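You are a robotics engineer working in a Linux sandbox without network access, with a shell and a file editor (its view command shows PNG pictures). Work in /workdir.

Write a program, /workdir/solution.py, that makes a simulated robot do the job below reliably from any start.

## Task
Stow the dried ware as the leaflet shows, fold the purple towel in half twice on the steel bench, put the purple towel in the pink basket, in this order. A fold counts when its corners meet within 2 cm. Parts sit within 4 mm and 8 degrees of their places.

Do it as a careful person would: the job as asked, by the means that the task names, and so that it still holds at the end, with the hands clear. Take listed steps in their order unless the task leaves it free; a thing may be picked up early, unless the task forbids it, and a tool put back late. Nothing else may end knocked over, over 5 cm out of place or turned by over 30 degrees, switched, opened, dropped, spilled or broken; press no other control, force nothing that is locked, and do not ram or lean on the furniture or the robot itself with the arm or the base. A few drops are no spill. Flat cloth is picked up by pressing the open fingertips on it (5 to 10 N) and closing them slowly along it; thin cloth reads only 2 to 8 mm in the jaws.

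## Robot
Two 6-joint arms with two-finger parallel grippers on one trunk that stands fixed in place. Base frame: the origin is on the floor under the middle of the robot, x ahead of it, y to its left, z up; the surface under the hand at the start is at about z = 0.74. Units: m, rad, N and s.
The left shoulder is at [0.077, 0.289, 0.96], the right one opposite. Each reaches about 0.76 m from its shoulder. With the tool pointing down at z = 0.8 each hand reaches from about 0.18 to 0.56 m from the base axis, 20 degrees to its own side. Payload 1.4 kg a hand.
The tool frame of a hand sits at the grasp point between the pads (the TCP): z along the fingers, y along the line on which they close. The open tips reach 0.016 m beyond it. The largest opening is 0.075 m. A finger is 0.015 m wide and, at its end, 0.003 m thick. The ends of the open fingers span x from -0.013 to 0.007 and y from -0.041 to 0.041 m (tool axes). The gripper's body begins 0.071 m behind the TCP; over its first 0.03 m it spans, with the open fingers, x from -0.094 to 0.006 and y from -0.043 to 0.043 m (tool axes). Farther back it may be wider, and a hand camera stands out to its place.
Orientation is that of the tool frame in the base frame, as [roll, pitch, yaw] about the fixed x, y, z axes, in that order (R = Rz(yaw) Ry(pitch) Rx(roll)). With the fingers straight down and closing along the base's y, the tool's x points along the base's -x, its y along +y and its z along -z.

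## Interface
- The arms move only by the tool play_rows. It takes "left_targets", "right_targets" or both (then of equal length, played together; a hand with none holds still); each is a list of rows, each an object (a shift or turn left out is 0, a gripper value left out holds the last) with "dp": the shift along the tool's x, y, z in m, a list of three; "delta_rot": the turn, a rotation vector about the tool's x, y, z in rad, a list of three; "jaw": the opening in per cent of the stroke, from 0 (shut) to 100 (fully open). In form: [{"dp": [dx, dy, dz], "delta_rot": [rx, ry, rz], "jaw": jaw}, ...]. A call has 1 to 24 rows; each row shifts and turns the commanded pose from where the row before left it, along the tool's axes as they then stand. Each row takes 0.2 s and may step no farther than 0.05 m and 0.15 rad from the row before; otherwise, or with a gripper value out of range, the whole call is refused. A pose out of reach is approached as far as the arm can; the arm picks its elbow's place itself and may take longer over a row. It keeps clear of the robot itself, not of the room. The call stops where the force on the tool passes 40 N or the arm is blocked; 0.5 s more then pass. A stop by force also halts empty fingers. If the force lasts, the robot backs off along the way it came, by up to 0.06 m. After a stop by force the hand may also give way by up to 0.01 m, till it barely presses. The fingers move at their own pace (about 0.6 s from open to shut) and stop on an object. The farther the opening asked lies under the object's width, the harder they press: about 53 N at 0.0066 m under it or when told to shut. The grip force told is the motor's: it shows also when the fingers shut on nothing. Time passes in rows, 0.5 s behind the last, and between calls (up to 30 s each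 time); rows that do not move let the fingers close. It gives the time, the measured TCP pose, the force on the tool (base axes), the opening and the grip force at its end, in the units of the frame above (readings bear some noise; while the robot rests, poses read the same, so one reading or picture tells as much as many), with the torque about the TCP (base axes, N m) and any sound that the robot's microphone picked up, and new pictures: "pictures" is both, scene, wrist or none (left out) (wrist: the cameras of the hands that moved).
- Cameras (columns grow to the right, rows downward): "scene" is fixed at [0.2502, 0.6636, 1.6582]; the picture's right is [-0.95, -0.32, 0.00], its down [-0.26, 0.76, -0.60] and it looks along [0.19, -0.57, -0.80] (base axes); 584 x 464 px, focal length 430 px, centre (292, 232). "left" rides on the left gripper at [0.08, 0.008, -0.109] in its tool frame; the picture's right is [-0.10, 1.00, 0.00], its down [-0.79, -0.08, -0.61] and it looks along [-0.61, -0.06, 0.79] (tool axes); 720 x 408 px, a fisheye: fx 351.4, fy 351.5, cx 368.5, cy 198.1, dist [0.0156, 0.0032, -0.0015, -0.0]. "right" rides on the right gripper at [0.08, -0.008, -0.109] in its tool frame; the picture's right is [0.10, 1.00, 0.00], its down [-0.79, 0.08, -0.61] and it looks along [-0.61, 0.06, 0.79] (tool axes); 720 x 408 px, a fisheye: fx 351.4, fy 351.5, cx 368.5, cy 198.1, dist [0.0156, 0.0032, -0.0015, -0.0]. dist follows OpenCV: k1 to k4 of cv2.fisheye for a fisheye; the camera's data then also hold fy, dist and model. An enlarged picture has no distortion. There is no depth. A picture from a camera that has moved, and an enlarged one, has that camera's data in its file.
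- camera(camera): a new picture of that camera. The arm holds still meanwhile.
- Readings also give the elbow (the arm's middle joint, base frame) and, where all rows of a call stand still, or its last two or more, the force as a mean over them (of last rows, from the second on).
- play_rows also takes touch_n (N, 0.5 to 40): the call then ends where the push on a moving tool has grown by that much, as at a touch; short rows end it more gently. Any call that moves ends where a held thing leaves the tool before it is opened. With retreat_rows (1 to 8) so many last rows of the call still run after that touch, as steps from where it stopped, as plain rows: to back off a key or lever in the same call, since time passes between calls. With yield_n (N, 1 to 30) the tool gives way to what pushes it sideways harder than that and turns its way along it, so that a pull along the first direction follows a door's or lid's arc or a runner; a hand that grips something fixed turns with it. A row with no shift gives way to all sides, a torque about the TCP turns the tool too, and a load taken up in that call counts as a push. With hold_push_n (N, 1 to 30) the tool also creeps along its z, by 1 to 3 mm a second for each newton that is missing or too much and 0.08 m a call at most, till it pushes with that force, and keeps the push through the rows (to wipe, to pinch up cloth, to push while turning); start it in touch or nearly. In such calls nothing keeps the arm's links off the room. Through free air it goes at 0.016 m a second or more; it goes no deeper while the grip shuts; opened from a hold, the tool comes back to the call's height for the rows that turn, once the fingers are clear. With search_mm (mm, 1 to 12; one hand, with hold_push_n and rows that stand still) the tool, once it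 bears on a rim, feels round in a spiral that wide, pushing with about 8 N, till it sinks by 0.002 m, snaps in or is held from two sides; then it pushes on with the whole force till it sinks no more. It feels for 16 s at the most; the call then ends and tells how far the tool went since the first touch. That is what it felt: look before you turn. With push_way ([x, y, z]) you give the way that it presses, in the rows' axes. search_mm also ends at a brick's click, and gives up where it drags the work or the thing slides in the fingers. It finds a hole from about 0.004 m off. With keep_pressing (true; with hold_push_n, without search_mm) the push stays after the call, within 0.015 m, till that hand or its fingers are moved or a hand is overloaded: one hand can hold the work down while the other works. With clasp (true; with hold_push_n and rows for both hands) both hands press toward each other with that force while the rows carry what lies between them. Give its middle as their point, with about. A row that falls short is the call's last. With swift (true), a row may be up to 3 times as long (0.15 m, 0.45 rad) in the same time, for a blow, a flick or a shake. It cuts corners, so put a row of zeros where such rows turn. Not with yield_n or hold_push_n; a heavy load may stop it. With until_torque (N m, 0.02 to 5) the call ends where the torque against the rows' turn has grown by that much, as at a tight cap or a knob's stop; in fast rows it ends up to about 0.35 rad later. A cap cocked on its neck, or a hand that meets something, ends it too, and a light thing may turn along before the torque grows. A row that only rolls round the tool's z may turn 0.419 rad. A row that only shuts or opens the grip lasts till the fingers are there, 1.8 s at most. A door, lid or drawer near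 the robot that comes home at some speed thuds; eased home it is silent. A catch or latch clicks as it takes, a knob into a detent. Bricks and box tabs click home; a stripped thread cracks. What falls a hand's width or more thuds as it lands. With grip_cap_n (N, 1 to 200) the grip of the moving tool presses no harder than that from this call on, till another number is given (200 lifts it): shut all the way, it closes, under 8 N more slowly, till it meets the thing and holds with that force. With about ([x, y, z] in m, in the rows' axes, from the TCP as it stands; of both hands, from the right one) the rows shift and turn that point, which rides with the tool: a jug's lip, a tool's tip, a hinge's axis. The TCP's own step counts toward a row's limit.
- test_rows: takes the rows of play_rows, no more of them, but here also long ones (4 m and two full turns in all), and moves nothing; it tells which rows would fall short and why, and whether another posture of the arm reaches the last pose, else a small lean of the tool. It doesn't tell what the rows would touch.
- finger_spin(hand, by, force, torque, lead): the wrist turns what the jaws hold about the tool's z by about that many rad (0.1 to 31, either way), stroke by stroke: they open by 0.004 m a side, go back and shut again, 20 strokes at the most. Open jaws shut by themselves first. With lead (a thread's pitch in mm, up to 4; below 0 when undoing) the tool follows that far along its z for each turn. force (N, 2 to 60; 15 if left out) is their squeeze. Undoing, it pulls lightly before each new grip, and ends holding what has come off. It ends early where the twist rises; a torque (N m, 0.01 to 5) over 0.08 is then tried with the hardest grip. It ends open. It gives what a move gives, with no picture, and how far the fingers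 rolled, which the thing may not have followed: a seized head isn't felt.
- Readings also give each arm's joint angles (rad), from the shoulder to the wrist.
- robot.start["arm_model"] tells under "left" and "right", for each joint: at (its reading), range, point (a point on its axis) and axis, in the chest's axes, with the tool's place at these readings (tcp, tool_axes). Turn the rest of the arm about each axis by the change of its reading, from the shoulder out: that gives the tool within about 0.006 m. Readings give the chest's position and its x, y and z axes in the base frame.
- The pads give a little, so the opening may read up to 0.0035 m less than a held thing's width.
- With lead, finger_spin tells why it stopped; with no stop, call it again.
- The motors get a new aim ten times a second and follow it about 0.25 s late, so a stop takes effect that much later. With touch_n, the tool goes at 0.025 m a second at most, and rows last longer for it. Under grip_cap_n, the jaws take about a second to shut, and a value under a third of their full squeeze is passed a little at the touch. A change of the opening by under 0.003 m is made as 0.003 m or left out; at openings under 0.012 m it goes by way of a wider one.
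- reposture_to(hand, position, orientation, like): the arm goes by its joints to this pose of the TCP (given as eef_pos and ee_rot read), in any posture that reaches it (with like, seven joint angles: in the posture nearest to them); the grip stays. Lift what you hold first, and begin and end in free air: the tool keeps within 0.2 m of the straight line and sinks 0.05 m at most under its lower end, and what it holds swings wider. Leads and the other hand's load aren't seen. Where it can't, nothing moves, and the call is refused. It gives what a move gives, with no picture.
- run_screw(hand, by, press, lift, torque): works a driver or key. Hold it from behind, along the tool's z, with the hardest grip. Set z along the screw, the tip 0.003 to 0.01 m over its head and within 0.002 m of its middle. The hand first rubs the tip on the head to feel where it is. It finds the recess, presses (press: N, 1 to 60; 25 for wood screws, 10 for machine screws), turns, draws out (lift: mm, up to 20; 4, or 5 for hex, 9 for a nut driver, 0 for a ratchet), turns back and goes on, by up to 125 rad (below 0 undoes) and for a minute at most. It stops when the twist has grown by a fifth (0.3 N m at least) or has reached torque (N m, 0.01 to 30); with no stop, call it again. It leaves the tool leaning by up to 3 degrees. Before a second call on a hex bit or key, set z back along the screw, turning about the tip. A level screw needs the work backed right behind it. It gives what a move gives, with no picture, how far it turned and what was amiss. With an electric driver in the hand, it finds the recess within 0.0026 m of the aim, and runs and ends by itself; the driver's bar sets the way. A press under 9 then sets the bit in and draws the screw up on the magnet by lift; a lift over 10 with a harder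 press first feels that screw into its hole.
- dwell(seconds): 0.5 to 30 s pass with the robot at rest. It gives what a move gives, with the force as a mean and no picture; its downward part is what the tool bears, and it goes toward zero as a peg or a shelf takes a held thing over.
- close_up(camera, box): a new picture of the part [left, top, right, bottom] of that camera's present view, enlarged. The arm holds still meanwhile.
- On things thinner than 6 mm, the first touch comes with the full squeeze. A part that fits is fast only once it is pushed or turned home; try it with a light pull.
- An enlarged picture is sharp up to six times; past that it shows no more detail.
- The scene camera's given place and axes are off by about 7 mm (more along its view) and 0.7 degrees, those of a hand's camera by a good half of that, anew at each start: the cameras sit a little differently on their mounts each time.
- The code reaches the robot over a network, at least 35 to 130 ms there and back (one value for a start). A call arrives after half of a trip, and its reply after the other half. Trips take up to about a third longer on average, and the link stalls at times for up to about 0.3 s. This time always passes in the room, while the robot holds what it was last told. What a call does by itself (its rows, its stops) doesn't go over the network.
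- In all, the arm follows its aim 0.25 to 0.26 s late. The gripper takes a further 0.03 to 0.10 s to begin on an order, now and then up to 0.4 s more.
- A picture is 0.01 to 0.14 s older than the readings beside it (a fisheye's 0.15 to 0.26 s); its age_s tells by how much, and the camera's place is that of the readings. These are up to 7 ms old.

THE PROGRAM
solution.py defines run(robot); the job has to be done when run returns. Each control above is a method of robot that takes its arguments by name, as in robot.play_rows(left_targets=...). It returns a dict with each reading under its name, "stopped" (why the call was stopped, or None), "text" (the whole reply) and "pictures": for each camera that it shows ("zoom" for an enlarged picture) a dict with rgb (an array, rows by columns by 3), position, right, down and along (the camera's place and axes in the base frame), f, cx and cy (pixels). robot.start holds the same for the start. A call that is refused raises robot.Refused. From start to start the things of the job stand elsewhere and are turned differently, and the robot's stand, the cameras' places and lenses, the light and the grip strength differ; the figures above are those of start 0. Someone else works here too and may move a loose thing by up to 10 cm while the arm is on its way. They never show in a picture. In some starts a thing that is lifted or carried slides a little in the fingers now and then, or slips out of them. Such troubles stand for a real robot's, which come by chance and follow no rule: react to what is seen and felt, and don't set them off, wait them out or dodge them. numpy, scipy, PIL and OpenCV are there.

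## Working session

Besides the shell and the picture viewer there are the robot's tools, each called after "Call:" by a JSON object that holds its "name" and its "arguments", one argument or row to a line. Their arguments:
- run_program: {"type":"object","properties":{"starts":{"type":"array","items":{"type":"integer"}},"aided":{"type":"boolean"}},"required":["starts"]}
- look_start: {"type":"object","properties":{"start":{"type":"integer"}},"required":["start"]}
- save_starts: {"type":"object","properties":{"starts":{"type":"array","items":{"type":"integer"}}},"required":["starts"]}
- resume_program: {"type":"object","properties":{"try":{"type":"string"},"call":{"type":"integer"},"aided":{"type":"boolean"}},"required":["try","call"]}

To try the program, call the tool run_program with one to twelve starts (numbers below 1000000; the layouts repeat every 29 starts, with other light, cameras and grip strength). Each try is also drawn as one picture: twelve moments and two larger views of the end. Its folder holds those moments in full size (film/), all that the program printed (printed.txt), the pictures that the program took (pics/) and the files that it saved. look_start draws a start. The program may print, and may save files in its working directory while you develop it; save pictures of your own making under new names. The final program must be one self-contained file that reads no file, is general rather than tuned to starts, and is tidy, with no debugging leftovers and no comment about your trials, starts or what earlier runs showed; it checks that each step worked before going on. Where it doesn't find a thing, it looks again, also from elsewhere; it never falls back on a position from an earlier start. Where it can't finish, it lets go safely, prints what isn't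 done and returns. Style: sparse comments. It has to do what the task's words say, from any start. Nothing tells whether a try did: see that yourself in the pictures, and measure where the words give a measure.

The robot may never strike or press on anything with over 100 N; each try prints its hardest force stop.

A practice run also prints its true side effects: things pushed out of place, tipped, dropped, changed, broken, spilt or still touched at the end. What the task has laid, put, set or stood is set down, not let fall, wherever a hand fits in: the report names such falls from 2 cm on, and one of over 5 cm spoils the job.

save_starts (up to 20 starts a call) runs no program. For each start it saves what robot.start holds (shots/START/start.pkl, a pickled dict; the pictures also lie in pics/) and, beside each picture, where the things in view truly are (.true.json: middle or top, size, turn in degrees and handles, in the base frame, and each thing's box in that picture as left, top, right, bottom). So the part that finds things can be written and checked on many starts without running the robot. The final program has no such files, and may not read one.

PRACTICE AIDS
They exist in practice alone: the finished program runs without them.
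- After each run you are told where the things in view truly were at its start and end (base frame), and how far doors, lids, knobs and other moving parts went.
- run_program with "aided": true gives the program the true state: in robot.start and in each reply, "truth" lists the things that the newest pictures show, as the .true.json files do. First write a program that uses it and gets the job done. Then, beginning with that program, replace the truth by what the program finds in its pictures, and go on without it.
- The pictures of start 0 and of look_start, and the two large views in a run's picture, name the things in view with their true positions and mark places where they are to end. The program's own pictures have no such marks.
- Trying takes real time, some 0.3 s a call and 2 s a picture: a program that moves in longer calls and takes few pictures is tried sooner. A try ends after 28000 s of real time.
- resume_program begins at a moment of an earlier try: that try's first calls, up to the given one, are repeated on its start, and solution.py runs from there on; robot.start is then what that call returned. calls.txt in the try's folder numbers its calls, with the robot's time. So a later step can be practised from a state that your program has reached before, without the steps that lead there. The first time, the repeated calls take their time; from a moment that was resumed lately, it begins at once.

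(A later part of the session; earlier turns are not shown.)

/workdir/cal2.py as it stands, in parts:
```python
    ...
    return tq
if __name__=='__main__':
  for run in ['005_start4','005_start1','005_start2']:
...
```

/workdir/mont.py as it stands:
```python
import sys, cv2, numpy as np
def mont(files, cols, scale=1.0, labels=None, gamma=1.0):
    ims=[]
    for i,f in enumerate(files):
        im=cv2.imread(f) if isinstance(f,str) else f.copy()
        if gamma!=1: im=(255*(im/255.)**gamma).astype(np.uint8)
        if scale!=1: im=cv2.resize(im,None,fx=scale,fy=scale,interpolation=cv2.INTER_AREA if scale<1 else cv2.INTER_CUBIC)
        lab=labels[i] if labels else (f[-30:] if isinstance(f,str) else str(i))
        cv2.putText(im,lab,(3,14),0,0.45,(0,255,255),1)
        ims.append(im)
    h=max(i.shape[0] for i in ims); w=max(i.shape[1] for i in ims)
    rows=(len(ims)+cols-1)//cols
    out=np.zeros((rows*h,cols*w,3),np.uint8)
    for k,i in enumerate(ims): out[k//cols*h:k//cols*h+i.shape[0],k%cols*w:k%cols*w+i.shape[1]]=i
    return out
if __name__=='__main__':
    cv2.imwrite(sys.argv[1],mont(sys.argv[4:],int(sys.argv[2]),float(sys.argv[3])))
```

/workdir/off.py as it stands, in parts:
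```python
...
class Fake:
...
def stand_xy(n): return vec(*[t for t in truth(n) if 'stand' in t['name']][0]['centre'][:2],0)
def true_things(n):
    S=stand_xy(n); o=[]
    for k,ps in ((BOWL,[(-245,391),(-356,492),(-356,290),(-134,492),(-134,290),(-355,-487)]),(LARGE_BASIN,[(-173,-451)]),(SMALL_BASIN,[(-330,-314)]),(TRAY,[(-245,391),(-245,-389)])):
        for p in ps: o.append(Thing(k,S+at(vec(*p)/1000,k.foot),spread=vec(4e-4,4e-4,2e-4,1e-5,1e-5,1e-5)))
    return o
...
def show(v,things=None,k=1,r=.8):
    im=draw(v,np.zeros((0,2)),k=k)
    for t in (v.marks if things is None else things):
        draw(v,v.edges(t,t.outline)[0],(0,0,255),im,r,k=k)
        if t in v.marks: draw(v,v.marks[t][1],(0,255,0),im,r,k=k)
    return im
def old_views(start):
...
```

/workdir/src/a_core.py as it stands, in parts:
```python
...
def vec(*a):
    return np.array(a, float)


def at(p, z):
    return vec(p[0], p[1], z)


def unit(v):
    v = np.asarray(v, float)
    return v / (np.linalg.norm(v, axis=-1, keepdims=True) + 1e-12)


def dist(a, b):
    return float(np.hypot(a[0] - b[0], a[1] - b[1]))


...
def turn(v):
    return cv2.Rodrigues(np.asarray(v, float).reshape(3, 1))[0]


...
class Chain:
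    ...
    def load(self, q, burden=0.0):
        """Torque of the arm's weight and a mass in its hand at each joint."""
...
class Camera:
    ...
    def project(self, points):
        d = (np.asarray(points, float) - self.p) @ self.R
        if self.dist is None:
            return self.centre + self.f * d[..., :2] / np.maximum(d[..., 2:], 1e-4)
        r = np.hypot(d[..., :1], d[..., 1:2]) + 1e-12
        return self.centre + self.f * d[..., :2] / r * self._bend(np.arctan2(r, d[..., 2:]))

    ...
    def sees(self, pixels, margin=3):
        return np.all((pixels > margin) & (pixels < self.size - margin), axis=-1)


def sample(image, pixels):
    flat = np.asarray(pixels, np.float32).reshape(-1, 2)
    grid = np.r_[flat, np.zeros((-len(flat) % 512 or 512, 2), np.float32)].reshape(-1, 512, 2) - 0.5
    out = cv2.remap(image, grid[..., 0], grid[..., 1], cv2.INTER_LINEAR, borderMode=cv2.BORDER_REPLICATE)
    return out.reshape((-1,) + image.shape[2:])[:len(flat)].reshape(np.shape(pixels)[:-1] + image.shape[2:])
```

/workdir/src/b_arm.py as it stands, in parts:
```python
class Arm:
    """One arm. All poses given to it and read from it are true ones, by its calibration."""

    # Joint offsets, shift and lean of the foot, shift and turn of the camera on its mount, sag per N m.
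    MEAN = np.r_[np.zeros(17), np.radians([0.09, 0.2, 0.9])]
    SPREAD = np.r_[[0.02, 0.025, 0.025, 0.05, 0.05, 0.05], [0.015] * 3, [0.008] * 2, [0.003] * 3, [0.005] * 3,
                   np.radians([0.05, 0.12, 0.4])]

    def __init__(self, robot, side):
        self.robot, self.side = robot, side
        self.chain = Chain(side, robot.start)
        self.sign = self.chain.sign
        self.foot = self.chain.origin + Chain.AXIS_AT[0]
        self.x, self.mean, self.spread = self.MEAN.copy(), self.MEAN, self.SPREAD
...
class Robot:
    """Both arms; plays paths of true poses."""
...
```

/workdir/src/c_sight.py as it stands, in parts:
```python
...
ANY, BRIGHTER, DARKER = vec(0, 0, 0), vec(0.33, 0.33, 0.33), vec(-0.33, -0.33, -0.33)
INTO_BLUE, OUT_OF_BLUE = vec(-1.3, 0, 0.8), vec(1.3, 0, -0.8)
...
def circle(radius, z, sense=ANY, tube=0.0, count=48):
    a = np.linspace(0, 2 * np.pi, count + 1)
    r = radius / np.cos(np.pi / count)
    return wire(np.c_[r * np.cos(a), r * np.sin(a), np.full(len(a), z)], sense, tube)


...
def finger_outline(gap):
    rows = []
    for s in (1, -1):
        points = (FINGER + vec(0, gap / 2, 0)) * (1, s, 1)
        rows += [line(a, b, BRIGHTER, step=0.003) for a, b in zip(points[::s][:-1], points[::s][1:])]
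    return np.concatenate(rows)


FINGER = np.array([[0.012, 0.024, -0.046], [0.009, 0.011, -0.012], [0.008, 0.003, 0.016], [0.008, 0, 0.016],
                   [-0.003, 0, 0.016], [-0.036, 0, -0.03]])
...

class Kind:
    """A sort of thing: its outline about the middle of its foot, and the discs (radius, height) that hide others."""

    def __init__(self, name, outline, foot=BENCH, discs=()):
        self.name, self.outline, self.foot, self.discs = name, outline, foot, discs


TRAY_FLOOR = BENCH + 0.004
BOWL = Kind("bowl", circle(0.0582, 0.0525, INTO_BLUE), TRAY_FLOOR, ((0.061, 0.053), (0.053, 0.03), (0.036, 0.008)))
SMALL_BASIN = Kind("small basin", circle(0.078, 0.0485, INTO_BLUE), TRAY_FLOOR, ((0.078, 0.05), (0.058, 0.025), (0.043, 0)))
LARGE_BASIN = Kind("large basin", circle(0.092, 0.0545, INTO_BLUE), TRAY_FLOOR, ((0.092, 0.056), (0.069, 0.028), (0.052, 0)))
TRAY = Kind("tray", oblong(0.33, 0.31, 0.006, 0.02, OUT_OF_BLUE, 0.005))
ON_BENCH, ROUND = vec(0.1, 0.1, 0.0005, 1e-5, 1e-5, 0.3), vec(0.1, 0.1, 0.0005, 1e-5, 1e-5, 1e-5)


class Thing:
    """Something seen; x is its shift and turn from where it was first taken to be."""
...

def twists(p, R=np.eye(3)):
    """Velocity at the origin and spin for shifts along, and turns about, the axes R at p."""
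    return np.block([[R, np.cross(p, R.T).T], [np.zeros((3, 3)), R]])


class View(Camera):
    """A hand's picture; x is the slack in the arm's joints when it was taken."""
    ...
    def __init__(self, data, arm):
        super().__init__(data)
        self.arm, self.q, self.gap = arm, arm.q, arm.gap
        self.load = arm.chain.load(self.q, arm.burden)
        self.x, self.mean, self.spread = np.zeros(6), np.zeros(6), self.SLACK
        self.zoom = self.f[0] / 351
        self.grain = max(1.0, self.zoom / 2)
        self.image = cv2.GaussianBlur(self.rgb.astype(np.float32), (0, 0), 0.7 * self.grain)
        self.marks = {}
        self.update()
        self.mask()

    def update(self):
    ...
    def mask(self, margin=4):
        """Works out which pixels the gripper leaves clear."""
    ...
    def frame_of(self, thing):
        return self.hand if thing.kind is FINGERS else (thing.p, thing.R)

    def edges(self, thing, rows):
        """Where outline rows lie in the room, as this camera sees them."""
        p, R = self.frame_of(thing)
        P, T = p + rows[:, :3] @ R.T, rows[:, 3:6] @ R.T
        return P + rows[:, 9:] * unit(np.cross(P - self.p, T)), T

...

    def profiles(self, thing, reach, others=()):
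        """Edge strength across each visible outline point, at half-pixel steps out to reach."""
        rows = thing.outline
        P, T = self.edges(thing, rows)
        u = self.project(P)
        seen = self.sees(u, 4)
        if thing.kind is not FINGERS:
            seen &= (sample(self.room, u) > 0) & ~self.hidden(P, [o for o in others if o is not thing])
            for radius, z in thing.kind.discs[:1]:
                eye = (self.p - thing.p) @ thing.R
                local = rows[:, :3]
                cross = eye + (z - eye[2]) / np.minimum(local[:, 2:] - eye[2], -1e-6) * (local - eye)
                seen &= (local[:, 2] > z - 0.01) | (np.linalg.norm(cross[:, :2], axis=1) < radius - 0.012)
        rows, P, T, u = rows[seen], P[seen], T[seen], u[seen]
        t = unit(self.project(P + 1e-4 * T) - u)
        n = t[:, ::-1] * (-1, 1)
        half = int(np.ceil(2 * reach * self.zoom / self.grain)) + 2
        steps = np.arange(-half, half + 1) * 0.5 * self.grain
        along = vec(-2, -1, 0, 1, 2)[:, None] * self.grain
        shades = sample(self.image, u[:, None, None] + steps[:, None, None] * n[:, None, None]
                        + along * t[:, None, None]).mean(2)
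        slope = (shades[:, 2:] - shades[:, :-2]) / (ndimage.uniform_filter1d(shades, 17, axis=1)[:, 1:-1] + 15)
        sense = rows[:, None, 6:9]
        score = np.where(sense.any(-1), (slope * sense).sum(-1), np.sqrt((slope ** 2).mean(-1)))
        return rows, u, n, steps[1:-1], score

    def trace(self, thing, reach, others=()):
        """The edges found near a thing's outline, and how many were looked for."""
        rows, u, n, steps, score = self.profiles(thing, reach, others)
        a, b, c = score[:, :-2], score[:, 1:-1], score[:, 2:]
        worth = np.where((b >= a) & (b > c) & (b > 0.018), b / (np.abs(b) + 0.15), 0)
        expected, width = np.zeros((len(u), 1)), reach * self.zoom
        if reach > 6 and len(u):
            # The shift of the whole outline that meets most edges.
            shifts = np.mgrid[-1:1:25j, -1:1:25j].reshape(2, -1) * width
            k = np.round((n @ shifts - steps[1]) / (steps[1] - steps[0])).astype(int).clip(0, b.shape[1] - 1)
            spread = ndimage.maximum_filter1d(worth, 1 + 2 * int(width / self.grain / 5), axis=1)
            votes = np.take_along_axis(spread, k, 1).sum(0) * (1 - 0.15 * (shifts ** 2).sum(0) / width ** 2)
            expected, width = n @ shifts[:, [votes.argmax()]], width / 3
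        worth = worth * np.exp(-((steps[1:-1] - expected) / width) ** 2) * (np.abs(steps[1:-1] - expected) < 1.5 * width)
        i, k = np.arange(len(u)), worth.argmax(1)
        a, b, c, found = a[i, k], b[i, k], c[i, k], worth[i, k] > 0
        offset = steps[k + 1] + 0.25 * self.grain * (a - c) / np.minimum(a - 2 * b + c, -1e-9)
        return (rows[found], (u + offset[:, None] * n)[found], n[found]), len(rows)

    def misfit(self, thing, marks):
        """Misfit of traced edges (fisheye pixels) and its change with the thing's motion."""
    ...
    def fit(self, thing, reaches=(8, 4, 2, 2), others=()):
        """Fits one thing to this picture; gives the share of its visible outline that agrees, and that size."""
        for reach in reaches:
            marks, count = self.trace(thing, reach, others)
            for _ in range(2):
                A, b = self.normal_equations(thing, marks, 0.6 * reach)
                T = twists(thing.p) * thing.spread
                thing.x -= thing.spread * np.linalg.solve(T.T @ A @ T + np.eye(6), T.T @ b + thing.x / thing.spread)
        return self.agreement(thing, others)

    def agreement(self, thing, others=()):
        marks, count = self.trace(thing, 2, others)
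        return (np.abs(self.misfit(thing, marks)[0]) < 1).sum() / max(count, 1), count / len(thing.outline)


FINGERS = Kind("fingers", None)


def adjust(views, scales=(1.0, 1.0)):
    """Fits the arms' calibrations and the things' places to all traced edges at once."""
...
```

View /workdir/v/a.png

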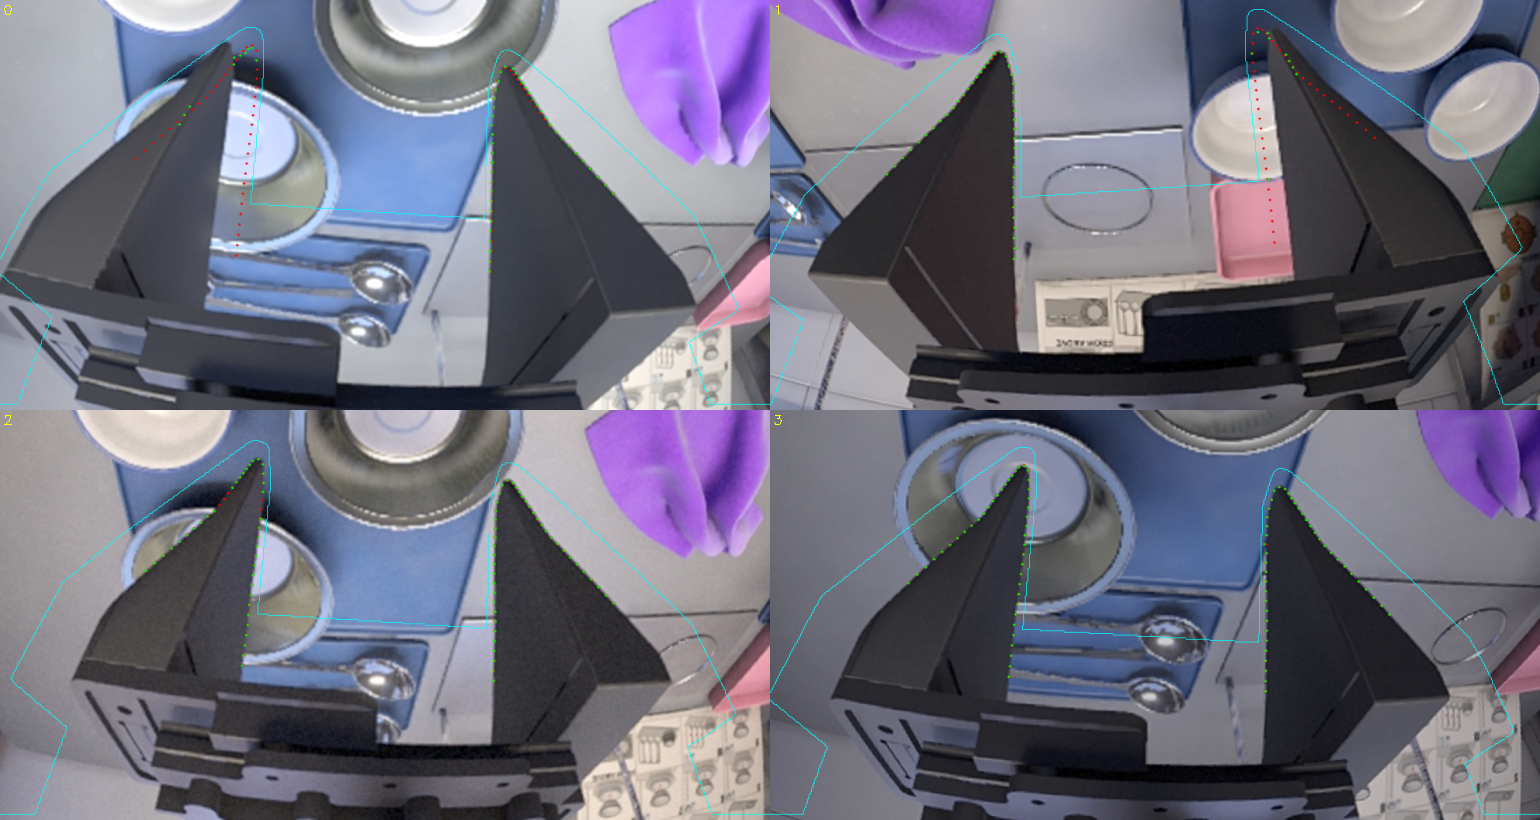

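```bash
cd /workdir; python3 - <<'E'
s=open('src/c_sight.py').read()
a=s.index('        expected, width = np.zeros'); b=s.index('        i, k = np.arange(len(u))')
s=s[:a]+'''        worth = worth * np.exp(-(steps[1:-1] / (reach * self.zoom)) ** 2)
'''+s[b:]
a=s.index('FINGER = np.array'); b=s.index('class Kind')
s=s[:a]+'''FINGER = np.array([[77, 168, -400], [73, 114, -260], [64, 66, -120], [64, 41, 20], [52, 25, 160], [52, 0, 160],
                   [-51, 0, 160], [-153, 0, 60], [-388, 0, -300]]) * 1e-4
FINGER_HULL = np.r_[FINGER, np.array([[8, 21, -52], [8, 24, -68], [8, 0, -72], [-60, 0, -68], [-30, 22, -68]]) * 1e-3]
PALM_HULL = np.array([[x, y, z] for x in (0.006, -0.1) for y in (-0.052, 0.052) for z in (-0.068, -0.13)])


'''+s[b:]
a=s.index('    def profiles'); 
s=s[:a]+'''    def edge_map(self, sense, tolerance):
        """At half size and for 16 directions: how clear an edge of this sense lies within tolerance."""
        key = (*sense, tolerance)
        if key not in self.maps:
            small = cv2.GaussianBlur(cv2.resize(self.image, None, fx=0.5, fy=0.5, interpolation=cv2.INTER_AREA),
                                     (0, 0), 0.5 * self.grain)
            level = cv2.blur(small, (5, 5)) + 15
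            slope = (cv2.Sobel(small, -1, 1, 0) + 1j * cv2.Sobel(small, -1, 0, 1)) / (8 * level)
            g = slope @ sense.astype(np.float32) if sense.any() else np.sqrt((slope ** 2).mean(-1))
            strength = np.abs(g) ** 2 / (np.abs(g) ** 2 + 0.035 ** 2)
            size = 1 + 2 * round(tolerance * self.zoom / 2)
            disc = cv2.getStructuringElement(cv2.MORPH_ELLIPSE, (size, size))
            layers = []
            for a in np.arange(16) * np.pi / 8:
                c = np.cos(np.angle(g) - a)
                layers.append(cv2.dilate((strength * (c.clip(0) if sense.any() else c) ** 12).astype(np.float32), disc))
            self.maps[key] = np.array(layers)
        return self.maps[key]

    def votes(self, thing, trials, tolerance=3, most=48, least=0.4):
        """For each trial (shift, turn) of a thing: the share of its outline that lies on edges."""
        rows = thing.outline[::int(np.ceil(len(thing.outline) / most))]
        P, T = self.edges(thing, rows)
        p, out = self.frame_of(thing)[0], []
        for part in np.array_split(trials, len(trials) // 2000 + 1):
            R = Rotation.from_rotvec(part[:, 3:]).as_matrix().transpose(0, 2, 1)
            moved = p + part[:, None, :3] + (P - p) @ R
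            u = self.project(moved)
            t = self.project(moved + 1e-3 * T @ R) - u
            way = np.round(np.arctan2(t[..., 0], -t[..., 1]) * 8 / np.pi).astype(int) % 16
            x, y = np.moveaxis(u.clip(0, self.size - 1).astype(int), -1, 0)
            seen = self.sees(u) & ((self.room[y, x] > 0) | (thing.kind is FINGERS))
            score = np.zeros(seen.shape)
            for sense in np.unique(rows[:, 6:9], axis=0):
                k = (rows[:, 6:9] == sense).all(1)
                score[:, k] = self.edge_map(sense, tolerance)[way[:, k], y[:, k] // 2, x[:, k] // 2]
            out.append((score * seen).sum(1) / np.maximum(seen.sum(1) + 0.08 * len(rows), least * len(rows)))
        return np.concatenate(out)

'''+s[a:]
s=s.replace("self.marks = {}\n","self.marks, self.maps = {}, {}\n")
s=s.replace('''def twists(p''','''def grid(*ranges):
    """All mixes of up to six ranges (half width, step) as rows of shift and turn."""
    axes = [np.arange(-round(r[0] / r[1]), round(r[0] / r[1]) + 1) * r[1] if r else [0.0] for r in ranges]
    return np.stack(np.meshgrid(*axes, *[[0.0]] * (6 - len(axes)), indexing="ij"), -1).reshape(-1, 6)


def twists(p''')
open('src/c_sight.py','w').write(s)
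E
cat > t1.py <<'E'
from off import *
V=[];t0=time.time()
for n in range(29):
    b=Robot(Fake(n))
    for a in b.arms:
        v=View(b.robot.start['pictures'][a.side],a); f=v.f_=Thing(FINGERS,np.zeros(3)); V.append(v);f.outline=finger_outline(v.gap)
        G=grid(*[(.0096,.0012)]*3); sc=v.votes(f,G,2); a.x[11:14]=-G[sc.argmax(),:3]@v.hand[1]; v.update()
        for reach in (4,2,2):
            v.marks[f]=v.trace(f,reach)[0]; adjust([v],(reach*.5,)*2)
        v.maps={}
X=np.array([v.arm.x[11:17] for v in V]); ag=np.array([v.agreement(v.f_)[0] for v in V])
print(time.time()-t0,X.mean(0)[:3]*1e3,np.degrees(X.mean(0)[3:]),X.std(0)[:3]*1e3,np.degrees(X.std(0)[3:]),np.sort(ag)[[0,3,10,29]],np.abs(X[:,:3]).max(0))
ims=[]
for i in np.argsort(ag)[[0,1]]:
    v=V[i]; v.mask(); im=show(v,k=2,r=1.2); cs,_=cv2.findContours(cv2.resize((v.room>0).astype(np.uint8),None,fx=2,fy=2),cv2.RETR_LIST,cv2.CHAIN_APPROX_NONE); cv2.drawContours(im,cs,-1,(255,255,0))
    ims.append(im[230:,200:1300])
S=pickle.load(open('runs/008_start1/shots.pkl','rb')); b=Robot(Fake(1))
cv2.imwrite('v/a.png',mont(ims[:4],2,.7))
E
python3 t1.py
```

```text
5.752163887023926 [-0.5647 -0.048   0.9923] [-0.0376 -0.0005  0.0256] [3.5937 2.1978 3.9761] [0.164  0.0893 0.0987] [0.6744 0.8953 0.9302 0.9535] [0.0102 0.0054 0.0115]
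```

View /workdir/v/a.png

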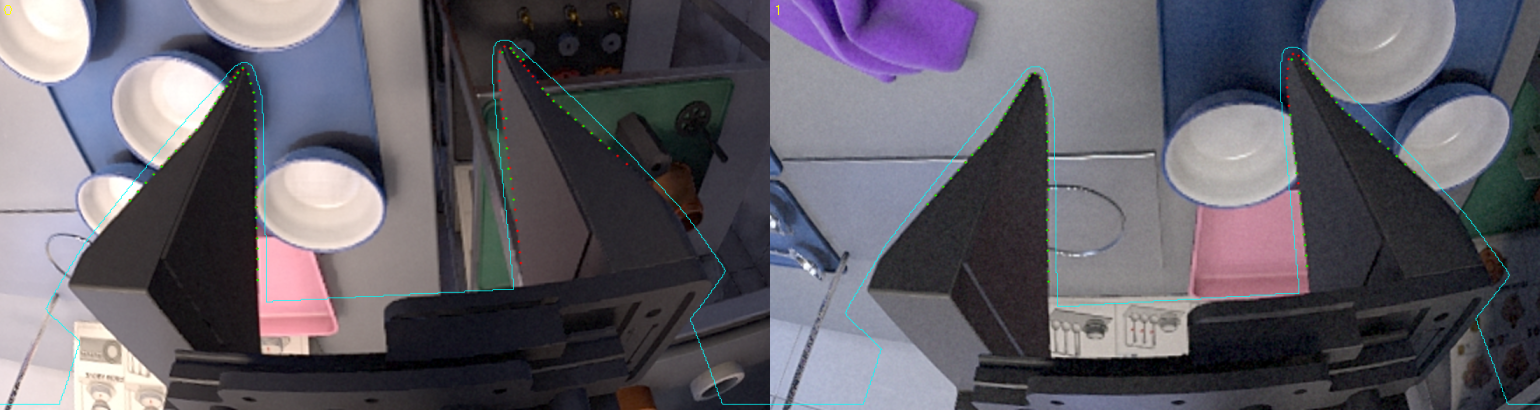

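```bash
cd /workdir; sed -i 's/\[0.008\] \* 2, \[0.003\] \* 3, \[0.005\] \* 3/[0.008] * 2, [0.004] * 3, [0.005] * 3/' src/b_arm.py
cat > t2.py <<'E'
from off import *
def fingers(views):
    a=views[0].arm; f=Thing(FINGERS,np.zeros(3)); f.outline=finger_outline(views[0].gap)
    old=a.x[11:17].copy(); a.x[11:17]=0
    for v in views[:3]: v.update()
    G=grid(*[(.012,.0015)]*3); sc=0
    for v in views[:3]: sc=sc+v.votes(f,np.c_[G[:,:3]@v.hand[1].T,G[:,3:]],2); v.maps={}
    a.x[11:14]=-G[sc.argmax(),:3]
    for v in views[:6]: v.update(); v.marks[f]=v.trace(f,3)[0]
    a.x[11:17]=old
    for v in views: v.update()
def refit(start):
    b,V=old_views(start); T=true_things(start)
    def retrace(reach):
        for v in V:
            for t in T:
                v.marks.pop(t,None)
                if np.linalg.norm(t.p-v.p)<0.75:
                    m,c=v.trace(t,reach,T)
                    if c>8 and len(m[0])>0.5*c: v.marks[t]=m
    for a in b.arms: fingers([v for v in V if v.arm is a])
    retrace(6); adjust(V,(20,8,4,2))
    for v in V: v.mask()
    for reach in (4,2): retrace(reach); adjust(V,(reach/2,)*2)
    return b,V,T
def report(b,V):
    for a in b.arms:
        print(a.side,'off',np.degrees(a.x[:6]).round(2),'foot',(a.x[6:9]*1e3).round(1),np.degrees(a.x[9:11]).round(2),'mount',(a.x[11:14]*1e3).round(1),np.degrees(a.x[14:17]).round(2),'sag',np.degrees(a.x[17:]).round(2),'slack',np.degrees(np.std([v.x for v in V if v.arm is a],0)).round(2))
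    R={}
    for v in V:
        for t,m in v.marks.items(): R.setdefault(t.kind.name,[]).append(v.misfit(t,m)[0])
    print({k:(round(np.median(np.concatenate(r)),2),round(np.median(np.abs(np.concatenate(r))),2)) for k,r in R.items()})
if __name__=='__main__':
    maps={}
    for s in (1,2,4):
        t0=time.time(); b,V,T=refit(s); report(b,V); print(time.time()-t0)
        rs=np.arange(0.01,0.1,0.0005); zs=np.arange(-0.006,0.066,0.0005); A=np.linspace(0,2*np.pi,40,endpoint=False)
        for v in V:
            for t in T+[Thing(Kind('ring',None),stand_xy(s)+vec(0,.1245,.744))]:
                if t.kind is TRAY or np.linalg.norm(t.p-v.p)>0.42: continue
                r,z,a=np.meshgrid(rs,zs,A,indexing='ij'); P=t.p+np.stack([r*np.cos(a),r*np.sin(a),z],-1); u=v.project(P)
                ok=v.sees(u)&(sample(v.room,u)>0)
                if ok.mean()<0.2: continue
                tt=unit(v.project(P+1e-4*np.stack([-np.sin(a),np.cos(a),0*a],-1))-u); n=tt[...,::-1]*(-1,1)
                lv=cv2.blur(v.image,(7,7))+15; gx=cv2.Sobel(v.image,-1,1,0)/8/lv; gy=cv2.Sobel(v.image,-1,0,1)/8/lv
                g=sample(gx,u)*n[...,:1]+sample(gy,u)*n[...,1:]
                f=np.stack([np.tanh(np.sqrt((g**2).mean(-1))/.15),np.tanh(g.mean(-1)/.1),np.tanh(g@INTO_BLUE/.1)],-1)
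                m=maps.setdefault(t.kind.name,[0,0]); m[0]=m[0]+(f*ok[...,None]).sum(2); m[1]=m[1]+ok.sum(2)[...,None]
    ims=[]
    for k,(m,c) in maps.items():
        m=m/c
        for j in range(3):
            x=m[...,j].T[::-1]; x=(x-x.min())/(x.max()-x.min()) if j==0 else .5+x/2/np.abs(x).max()
            im=cv2.applyColorMap((x*255).astype(np.uint8),cv2.COLORMAP_TURBO); ims.append(cv2.resize(im,None,fx=2.5,fy=2,interpolation=cv2.INTER_NEAREST))
            for sg in ((1,) if j==0 else (1,-1)):
                y=sg*m[...,j]; pk=np.argwhere((y==ndimage.maximum_filter(y,7))&(y>.6*np.abs(y).max())); pk=sorted(pk,key=lambda i:-y[tuple(i)])[:5]
                print(k,['any','bright','blue'][j],sg,[(round(rs[i]*1e3,1).item(),round(zs[l]*1e3,1).item(),round(y[i,l],2).item()) for i,l in pk])
    cv2.imwrite('v/a.png',mont(ims,3,1))
E
python3 t2.py
```

```text
left off [ 0.31 -0.13  0.32  2.17  1.1   0.33] foot [11.8 -0.9  1.8] [-0.04 -0.6 ] mount [-4.9  1.4  3.7] [0.07 0.16 0.52] sag [0.04 0.1  0.86] slack [0.09 0.06 0.06 0.12 0.11 0.09]
right off [-0.2  -1.71 -0.38  3.52  0.68  1.71] foot [18.1  0.9 -3.7] [0.34 0.05] mount [ 0.5  2.6 -1.6] [ 0.03  0.29 -0.04] sag [0.08 0.18 0.87] slack [0.11 0.05 0.06 0.13 0.11 0.11]
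{'fingers': (np.float64(-0.0), np.float64(0.17)), 'bowl': (np.float64(0.05), np.float64(0.19)), 'tray': (np.float64(0.05), np.float64(0.27)), 'small basin': (np.float64(-0.71), np.float64(0.8)), 'large basin': (np.float64(-0.33), np.float64(0.42))}
3.047520875930786
left off [-0.03 -0.89 -0.3  -3.74 -0.25  1.11] foot [-15.9   1.3   2.7] [ 0.5  -0.23] mount [ 1.8  1.6 -4.8] [0.29 0.75 0.27] sag [0.06 0.12 0.98] slack [0.14 0.06 0.06 0.12 0.1  0.21]
right off [-0.27 -1.68  1.24 -1.84 -1.08 -0.55] foot [ 3.  -1.9  6.1] [ 0.49 -0.14] mount [-3.1 -0.9  7.9] [-0.26 -0.22 -0.01] sag [0.12 0.19 1.  ] slack [0.1  0.06 0.06 0.14 0.12 0.17]
{'fingers': (np.float64(0.04), np.float64(0.22)), 'bowl': (np.float64(0.02), np.float64(0.22)), 'tray': (np.float64(0.05), np.float64(0.29)), 'small basin': (np.float64(-0.45), np.float64(0.65)), 'large basin': (np.float64(-0.49), np.float64(0.54))}
2.8489890098571777
left off [-0.06  0.51  0.35  1.99  1.45  4.64] foot [11.5 -1.   1.3] [ 0.18 -1.49] mount [ 0.   1.6 -1.3] [0.16 0.13 0.53] sag [0.05 0.11 0.82] slack [0.1  0.05 0.05 0.05 0.07 0.08]
right off [-0.61 -0.97  0.12 -2.21 -3.04 -0.41] foot [-2.6 -5.9  4. ] [ 0.25 -0.26] mount [ 3.7  0.7 -2.6] [0.31 0.26 0.1 ] sag [0.07 0.23 0.76] slack [0.09 0.05 0.04 0.14 0.11 0.1 ]
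{'fingers': (np.float64(-0.01), np.float64(0.19)), 'bowl': (np.float64(0.05), np.float64(0.19)), 'tray': (np.float64(0.02), np.float64(0.26)), 'small basin': (np.float64(-0.42), np.float64(0.6)), 'large basin': (np.float64(-0.32), np.float64(0.39))}
2.5000336170196533
bowl any 1 [(58.0, 52.5, 0.82)]
bowl bright 1 []
bowl bright -1 [(58.0, 52.5, 0.92)]
bowl blue 1 [(58.0, 52.5, 0.96)]
bowl blue -1 []
large basin any 1 [(91.5, 52.0, 0.68), (92.0, 54.5, 0.67), (51.0, 1.0, 0.67), (81.5, 51.5, 0.58), (56.0, 6.0, 0.57)]
large basin bright 1 [(89.5, 54.5, 0.58)]
large basin bright -1 [(51.0, 1.0, 0.69), (92.5, 55.5, 0.59), (52.5, 9.0, 0.44)]
large basin blue 1 [(92.5, 55.5, 0.63), (50.5, 1.5, 0.56), (52.0, 8.5, 0.39)]
large basin blue -1 [(89.0, 54.5, 0.54)]
small basin any 1 [(44.5, 7.5, 0.79), (78.5, 48.5, 0.68), (77.0, 51.5, 0.65), (68.0, 48.5, 0.58), (68.5, 45.5, 0.58)]
small basin bright 1 []
small basin bright -1 [(44.5, 6.5, 0.84), (79.0, 48.5, 0.63)]
small basin blue 1 [(45.0, 7.0, 0.73), (79.0, 49.0, 0.69)]
small basin blue -1 []
ring any 1 [(60.0, 6.0, 0.66), (57.5, 2.5, 0.63)]
ring bright 1 [(61.5, 3.5, 0.71)]
ring bright -1 [(57.0, 2.5, 0.69)]
ring blue 1 [(57.5, 2.5, 0.48)]
ring blue -1 [(61.5, 3.5, 0.54)]
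```

View /workdir/v/a.png

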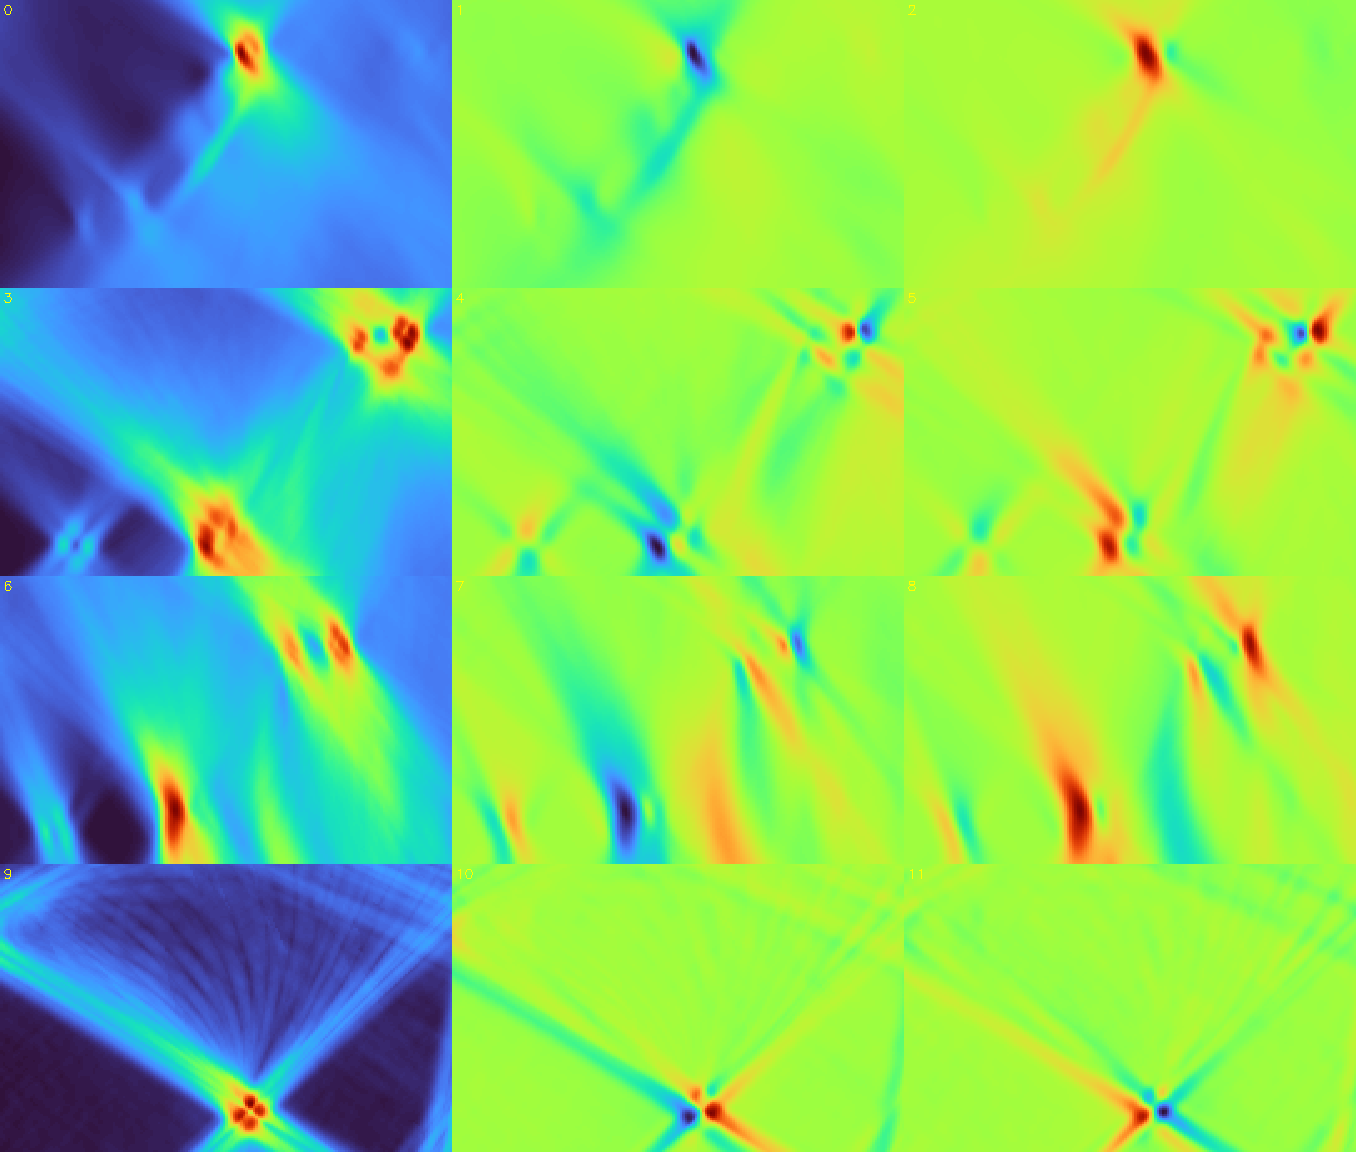

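```bash
cd /workdir; python3 - <<'E'
s=open('src/c_sight.py').read()
a=s.index('BOWL = Kind'); b=s.index('TRAY = Kind')
s=s[:a]+'''BOWL = Kind("bowl", circle(0.0582, 0.0525, INTO_BLUE), TRAY_FLOOR, ((0.061, 0.053), (0.053, 0.03), (0.036, 0.008)))
SMALL_BASIN = Kind("small basin", np.r_[circle(0.0772, 0.049, ANY, 0.0015), circle(0.068, 0.047, count=24),
                                        circle(0.0445, 0.0065, DARKER, count=24)],
                   TRAY_FLOOR, ((0.078, 0.05), (0.058, 0.025), (0.043, 0)))
LARGE_BASIN = Kind("large basin", np.r_[circle(0.091, 0.0545, ANY, 0.0015), circle(0.0815, 0.0515, count=24),
                                        circle(0.051, 0.001, DARKER, count=24)],
                   TRAY_FLOOR, ((0.092, 0.056), (0.069, 0.028), (0.052, 0)))
'''+s[b:]
s=s.replace('''FINGERS = Kind("fingers", None)
''','''    def spot(self, kind, around, span, spread, others=(), step=0.006, heights=None, turns=None, R=None, most=8):
        """Things of a kind within span of a place, each fitted to this picture: (agreement, thing), best first."""
        probe = Thing(kind, around, R)
        trials = grid((span, step), (span, step), heights, None, None, turns)
        u = self.project(probe.p + trials[:, :3])
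        near = np.linalg.norm(probe.p + trials[:, :3] - self.p, axis=1) < 0.75
        trials = trials[near & self.sees(u, -80 * self.zoom)]
        if not len(trials):
            return []
        score, found = self.votes(probe, trials, 4, 32), []
        while len(found) < most and score.max() > 0.3:
            best = trials[score.argmax()]
            score[np.linalg.norm(trials[:, :2] - best[:2], axis=1) < 0.02] = 0
            thing = Thing(kind, around, R, spread)
            thing.x = best.copy()
            thing.mean = best * (1, 1, 0, 0, 0, 1)
            share, seen = self.fit(thing, others=others)
            found.append((share * min(1, seen / 0.55), thing))
        return sorted(found, key=lambda f: -f[0])


FINGERS = Kind("fingers", None)
''').replace("count / len(thing.outline)\n\n\n    def spot","count / len(thing.outline)\n\n    def spot")
s=s.replace("T.T @ b + thing.x / thing.spread)","\n                                                          T.T @ b + (thing.x - thing.mean) / thing.spread)").replace("np.eye(6), \n","np.eye(6),\n")
open('src/c_sight.py','w').write(s)
E
cat > t3.py <<'E'
from off import *
ROUGH=vec(.1,.1,.02,.06,.06,1e-5)
out=[];t0=time.time()
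for n in range(0,29,2):
    b=Robot(Fake(n)); T=true_things(n)
    for a in b.arms:
        v=View(b.robot.start['pictures'][a.side],a); v.mask(12); s=''
        for k in (BOWL,SMALL_BASIN,LARGE_BASIN):
            for sc,t in v.spot(k,at(v.p+(0.15,0,0),k.foot),0.35,ROUGH,step=.008,heights=(.02,.02)):
                d=[dist(t.p,o.p) if o.kind is not TRAY else 9 for o in T]; o=T[np.argmin(d)]
                if sc>.45: s+=' %s%s %.2f(%d,%d)'%(k.name[0],'' if o.kind is k and min(d)<.06 else '!',sc,min(d)*1e3,t.x[2]*1e3)
        print(n,a.side[0],s)
print(time.time()-t0)
E
python3 t3.py
```

```text
0 l  b 1.00(17,-2) b 1.00(19,-8) b 0.98(26,-1) b 0.98(26,-1) b 0.98(26,-1) b! 0.49(99,1) b! 0.49(98,0) b! 0.45(98,0) s! 0.51(46,14)
0 r  b 1.00(17,2) b 1.00(17,2) b! 0.49(26,28) s 0.81(15,-6) s! 0.45(14,-2) l 0.68(3,1) l 0.47(22,-26)
2 l  b 1.00(20,-12) b 1.00(20,-12) b 1.00(21,-6) b 1.00(20,-12) b 0.83(17,11) b 0.83(17,10) b 0.72(28,-10) b 0.68(21,0)
2 r  b 0.98(21,5) b 0.98(21,5) b! 0.48(189,-5) s 0.70(17,-3) s! 0.54(41,21) s! 0.51(21,-9) l 0.75(20,-7) l! 0.55(149,10)
4 l  b 1.00(22,-14) b 1.00(15,-17) b 1.00(31,-21) b 1.00(31,-12) b 1.00(31,-20) b 0.96(26,-4) b 0.95(15,-11) b 0.72(34,-7) s! 0.55(156,9) l! 0.62(171,9) l! 0.62(139,13) l! 0.53(132,-15)
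4 r  b 0.92(18,-7) b! 0.61(69,29) s 0.78(18,-16) s! 0.70(61,28) s! 0.55(39,7) s! 0.55(33,-5) s! 0.45(147,2) l 0.85(19,-20) l! 0.51(156,-1)
6 l  b 1.00(3,-19) b 1.00(1,-22) b 0.97(3,-15) b 0.96(1,-21) b 0.68(11,-15) b 0.64(3,-20) b 0.57(23,-2) b 0.56(15,-11)
6 r  b 0.98(15,-3) b 0.98(15,-3) b 0.98(15,-3) b 0.97(18,-9) b 0.97(16,-10) b 0.97(19,-8) b! 0.53(80,0) s 0.75(23,-18) s 0.66(24,-14) s! 0.63(68,12) s 0.55(44,8) s! 0.49(27,-21) s! 0.47(140,3) l! 0.54(25,-28) l! 0.52(61,10) l! 0.51(44,-3) l! 0.45(146,2)
8 l  b 1.00(4,-7) b 1.00(2,-9) b 1.00(2,-10) b 1.00(2,-9) b 0.87(5,-14) b 0.83(3,-1) b 0.68(19,16) b 0.68(7,-7)
8 r  b 0.98(20,1) b! 0.66(38,22) s 0.85(10,-8) s 0.47(30,6) s! 0.46(42,22) s! 0.45(211,-9) l 0.71(21,-8) l 0.49(25,-6)
10 l  b 1.00(16,-22) b 1.00(16,-14) b 1.00(16,-22) b 1.00(13,-15) b 1.00(18,-16) b 0.98(13,-11) b 0.93(30,0) b 0.70(41,-3) s! 0.51(104,-1) l! 0.56(154,11) l! 0.49(12,-1) l! 0.45(210,5)
10 r  b 1.00(7,-10) b 1.00(10,-18) b 0.70(19,-1) b 0.62(24,-9) b 0.56(51,11) b! 0.49(5,20) s 0.74(16,-1) s! 0.65(41,29) s 0.59(22,-7) s 0.55(11,4) l 0.51(27,13)
12 l  b 1.00(9,-9) b 1.00(12,-6) b 1.00(6,-12) b 1.00(15,-4) b 1.00(14,-4) b 1.00(7,-12) b 0.79(18,0) b 0.72(44,19) s! 0.48(14,-26) l! 0.51(123,2) l! 0.45(124,6)
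12 r  b 0.90(22,4) b! 0.61(38,29) b! 0.61(39,29) s 0.88(23,-5) s! 0.53(141,0) s! 0.51(40,35) s! 0.47(146,-7) l 0.66(23,-4) l 0.61(25,0) l! 0.47(158,-9) l! 0.47(152,-2)
14 l  b 1.00(21,2) b 0.98(19,2) b 0.98(19,2) b 0.97(20,-9) b 0.65(17,5) b 0.61(20,13) b 0.61(21,12) l! 0.45(135,11)
14 r  b 1.00(42,7) b 1.00(42,7) s 0.74(39,-7)
16 l  b 1.00(49,-6) b 1.00(46,0) b 1.00(49,-6) b 0.83(45,18) b 0.83(45,17) b 0.83(43,-24) b 0.64(39,15) b 0.58(54,9)
16 r  b 0.98(9,2) b! 0.49(46,33) b! 0.45(193,-10) s 0.69(7,-1) l 0.49(12,-1) l 0.47(16,11) l 0.45(22,-13)
18 l  b 1.00(24,-19) b 0.98(24,-25) b 0.97(20,8) b 0.97(20,8) b 0.96(18,19) b 0.75(23,-9) b 0.72(25,2) b 0.60(25,-10) s! 0.56(112,2) l! 0.48(29,-8)
18 r  b 0.92(16,-7) b 0.90(16,-7) b! 0.53(45,20) b! 0.53(43,10) s 0.80(13,-10) s! 0.47(26,-5) s! 0.45(26,3) l 0.83(15,-9) l 0.62(4,-29) l! 0.45(164,-13)
20 l  b 1.00(18,-4) b 1.00(19,-11) b 0.98(18,-12) b 0.98(18,-12) b 0.64(27,-3) b! 0.49(197,4) b! 0.45(226,5)
20 r  b 1.00(12,-14) b! 0.68(56,30) b! 0.61(51,25) b! 0.45(191,-16) s 0.77(4,-9) s! 0.47(33,17) l 0.55(16,-6) l 0.55(12,-13)
22 l  b 1.00(24,-9) b 1.00(24,-9) b 1.00(18,-6) b 0.98(20,-1) b 0.98(20,-1) b 0.83(18,-11) b 0.83(19,-10) b 0.80(12,0)
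22 r  b 0.88(3,-8) b! 0.61(206,-24) b! 0.53(44,24) b! 0.53(45,25) s 0.82(6,-12) l 0.55(10,-11)
24 l  b 1.00(53,13) b! 1.00(66,-8) b 1.00(55,-2) b 1.00(53,13) b 1.00(55,-2) b! 1.00(66,-8) b 0.95(43,0) b! 0.49(77,2)
24 r  b 1.00(24,4) b! 0.45(58,-13) s 0.67(14,-1) s! 0.45(32,16) l 0.66(28,3) l 0.53(24,-16) l 0.45(42,18)
26 l  b 1.00(8,-12) b 1.00(8,-12) b 1.00(12,-6) b 1.00(16,-9) b 1.00(13,-6) b 1.00(7,-7) b 0.76(34,5) b 0.56(17,0) s! 0.51(16,-24)
26 r  b 1.00(14,-15) b 0.55(19,-6) b! 0.45(46,11) s 0.64(14,-12) s 0.51(15,8) s! 0.45(20,4) s! 0.45(18,0) s! 0.45(43,30) l 0.57(13,-20)
28 l  b 1.00(18,5) b 1.00(12,0) b 1.00(11,1) b 1.00(11,1) b 1.00(18,5) b 1.00(11,1) b 1.00(17,-3) b 0.79(10,4) s! 0.54(41,-12) s! 0.49(23,-12) s! 0.48(35,-8) s! 0.46(36,-9) l! 0.45(133,13)
28 r  b 0.85(12,-8) b! 0.53(175,-10) s! 0.66(44,21) s 0.53(17,-12) s! 0.47(32,-3) l 0.74(10,-21) l 0.62(20,-17)
17.624873638153076
```

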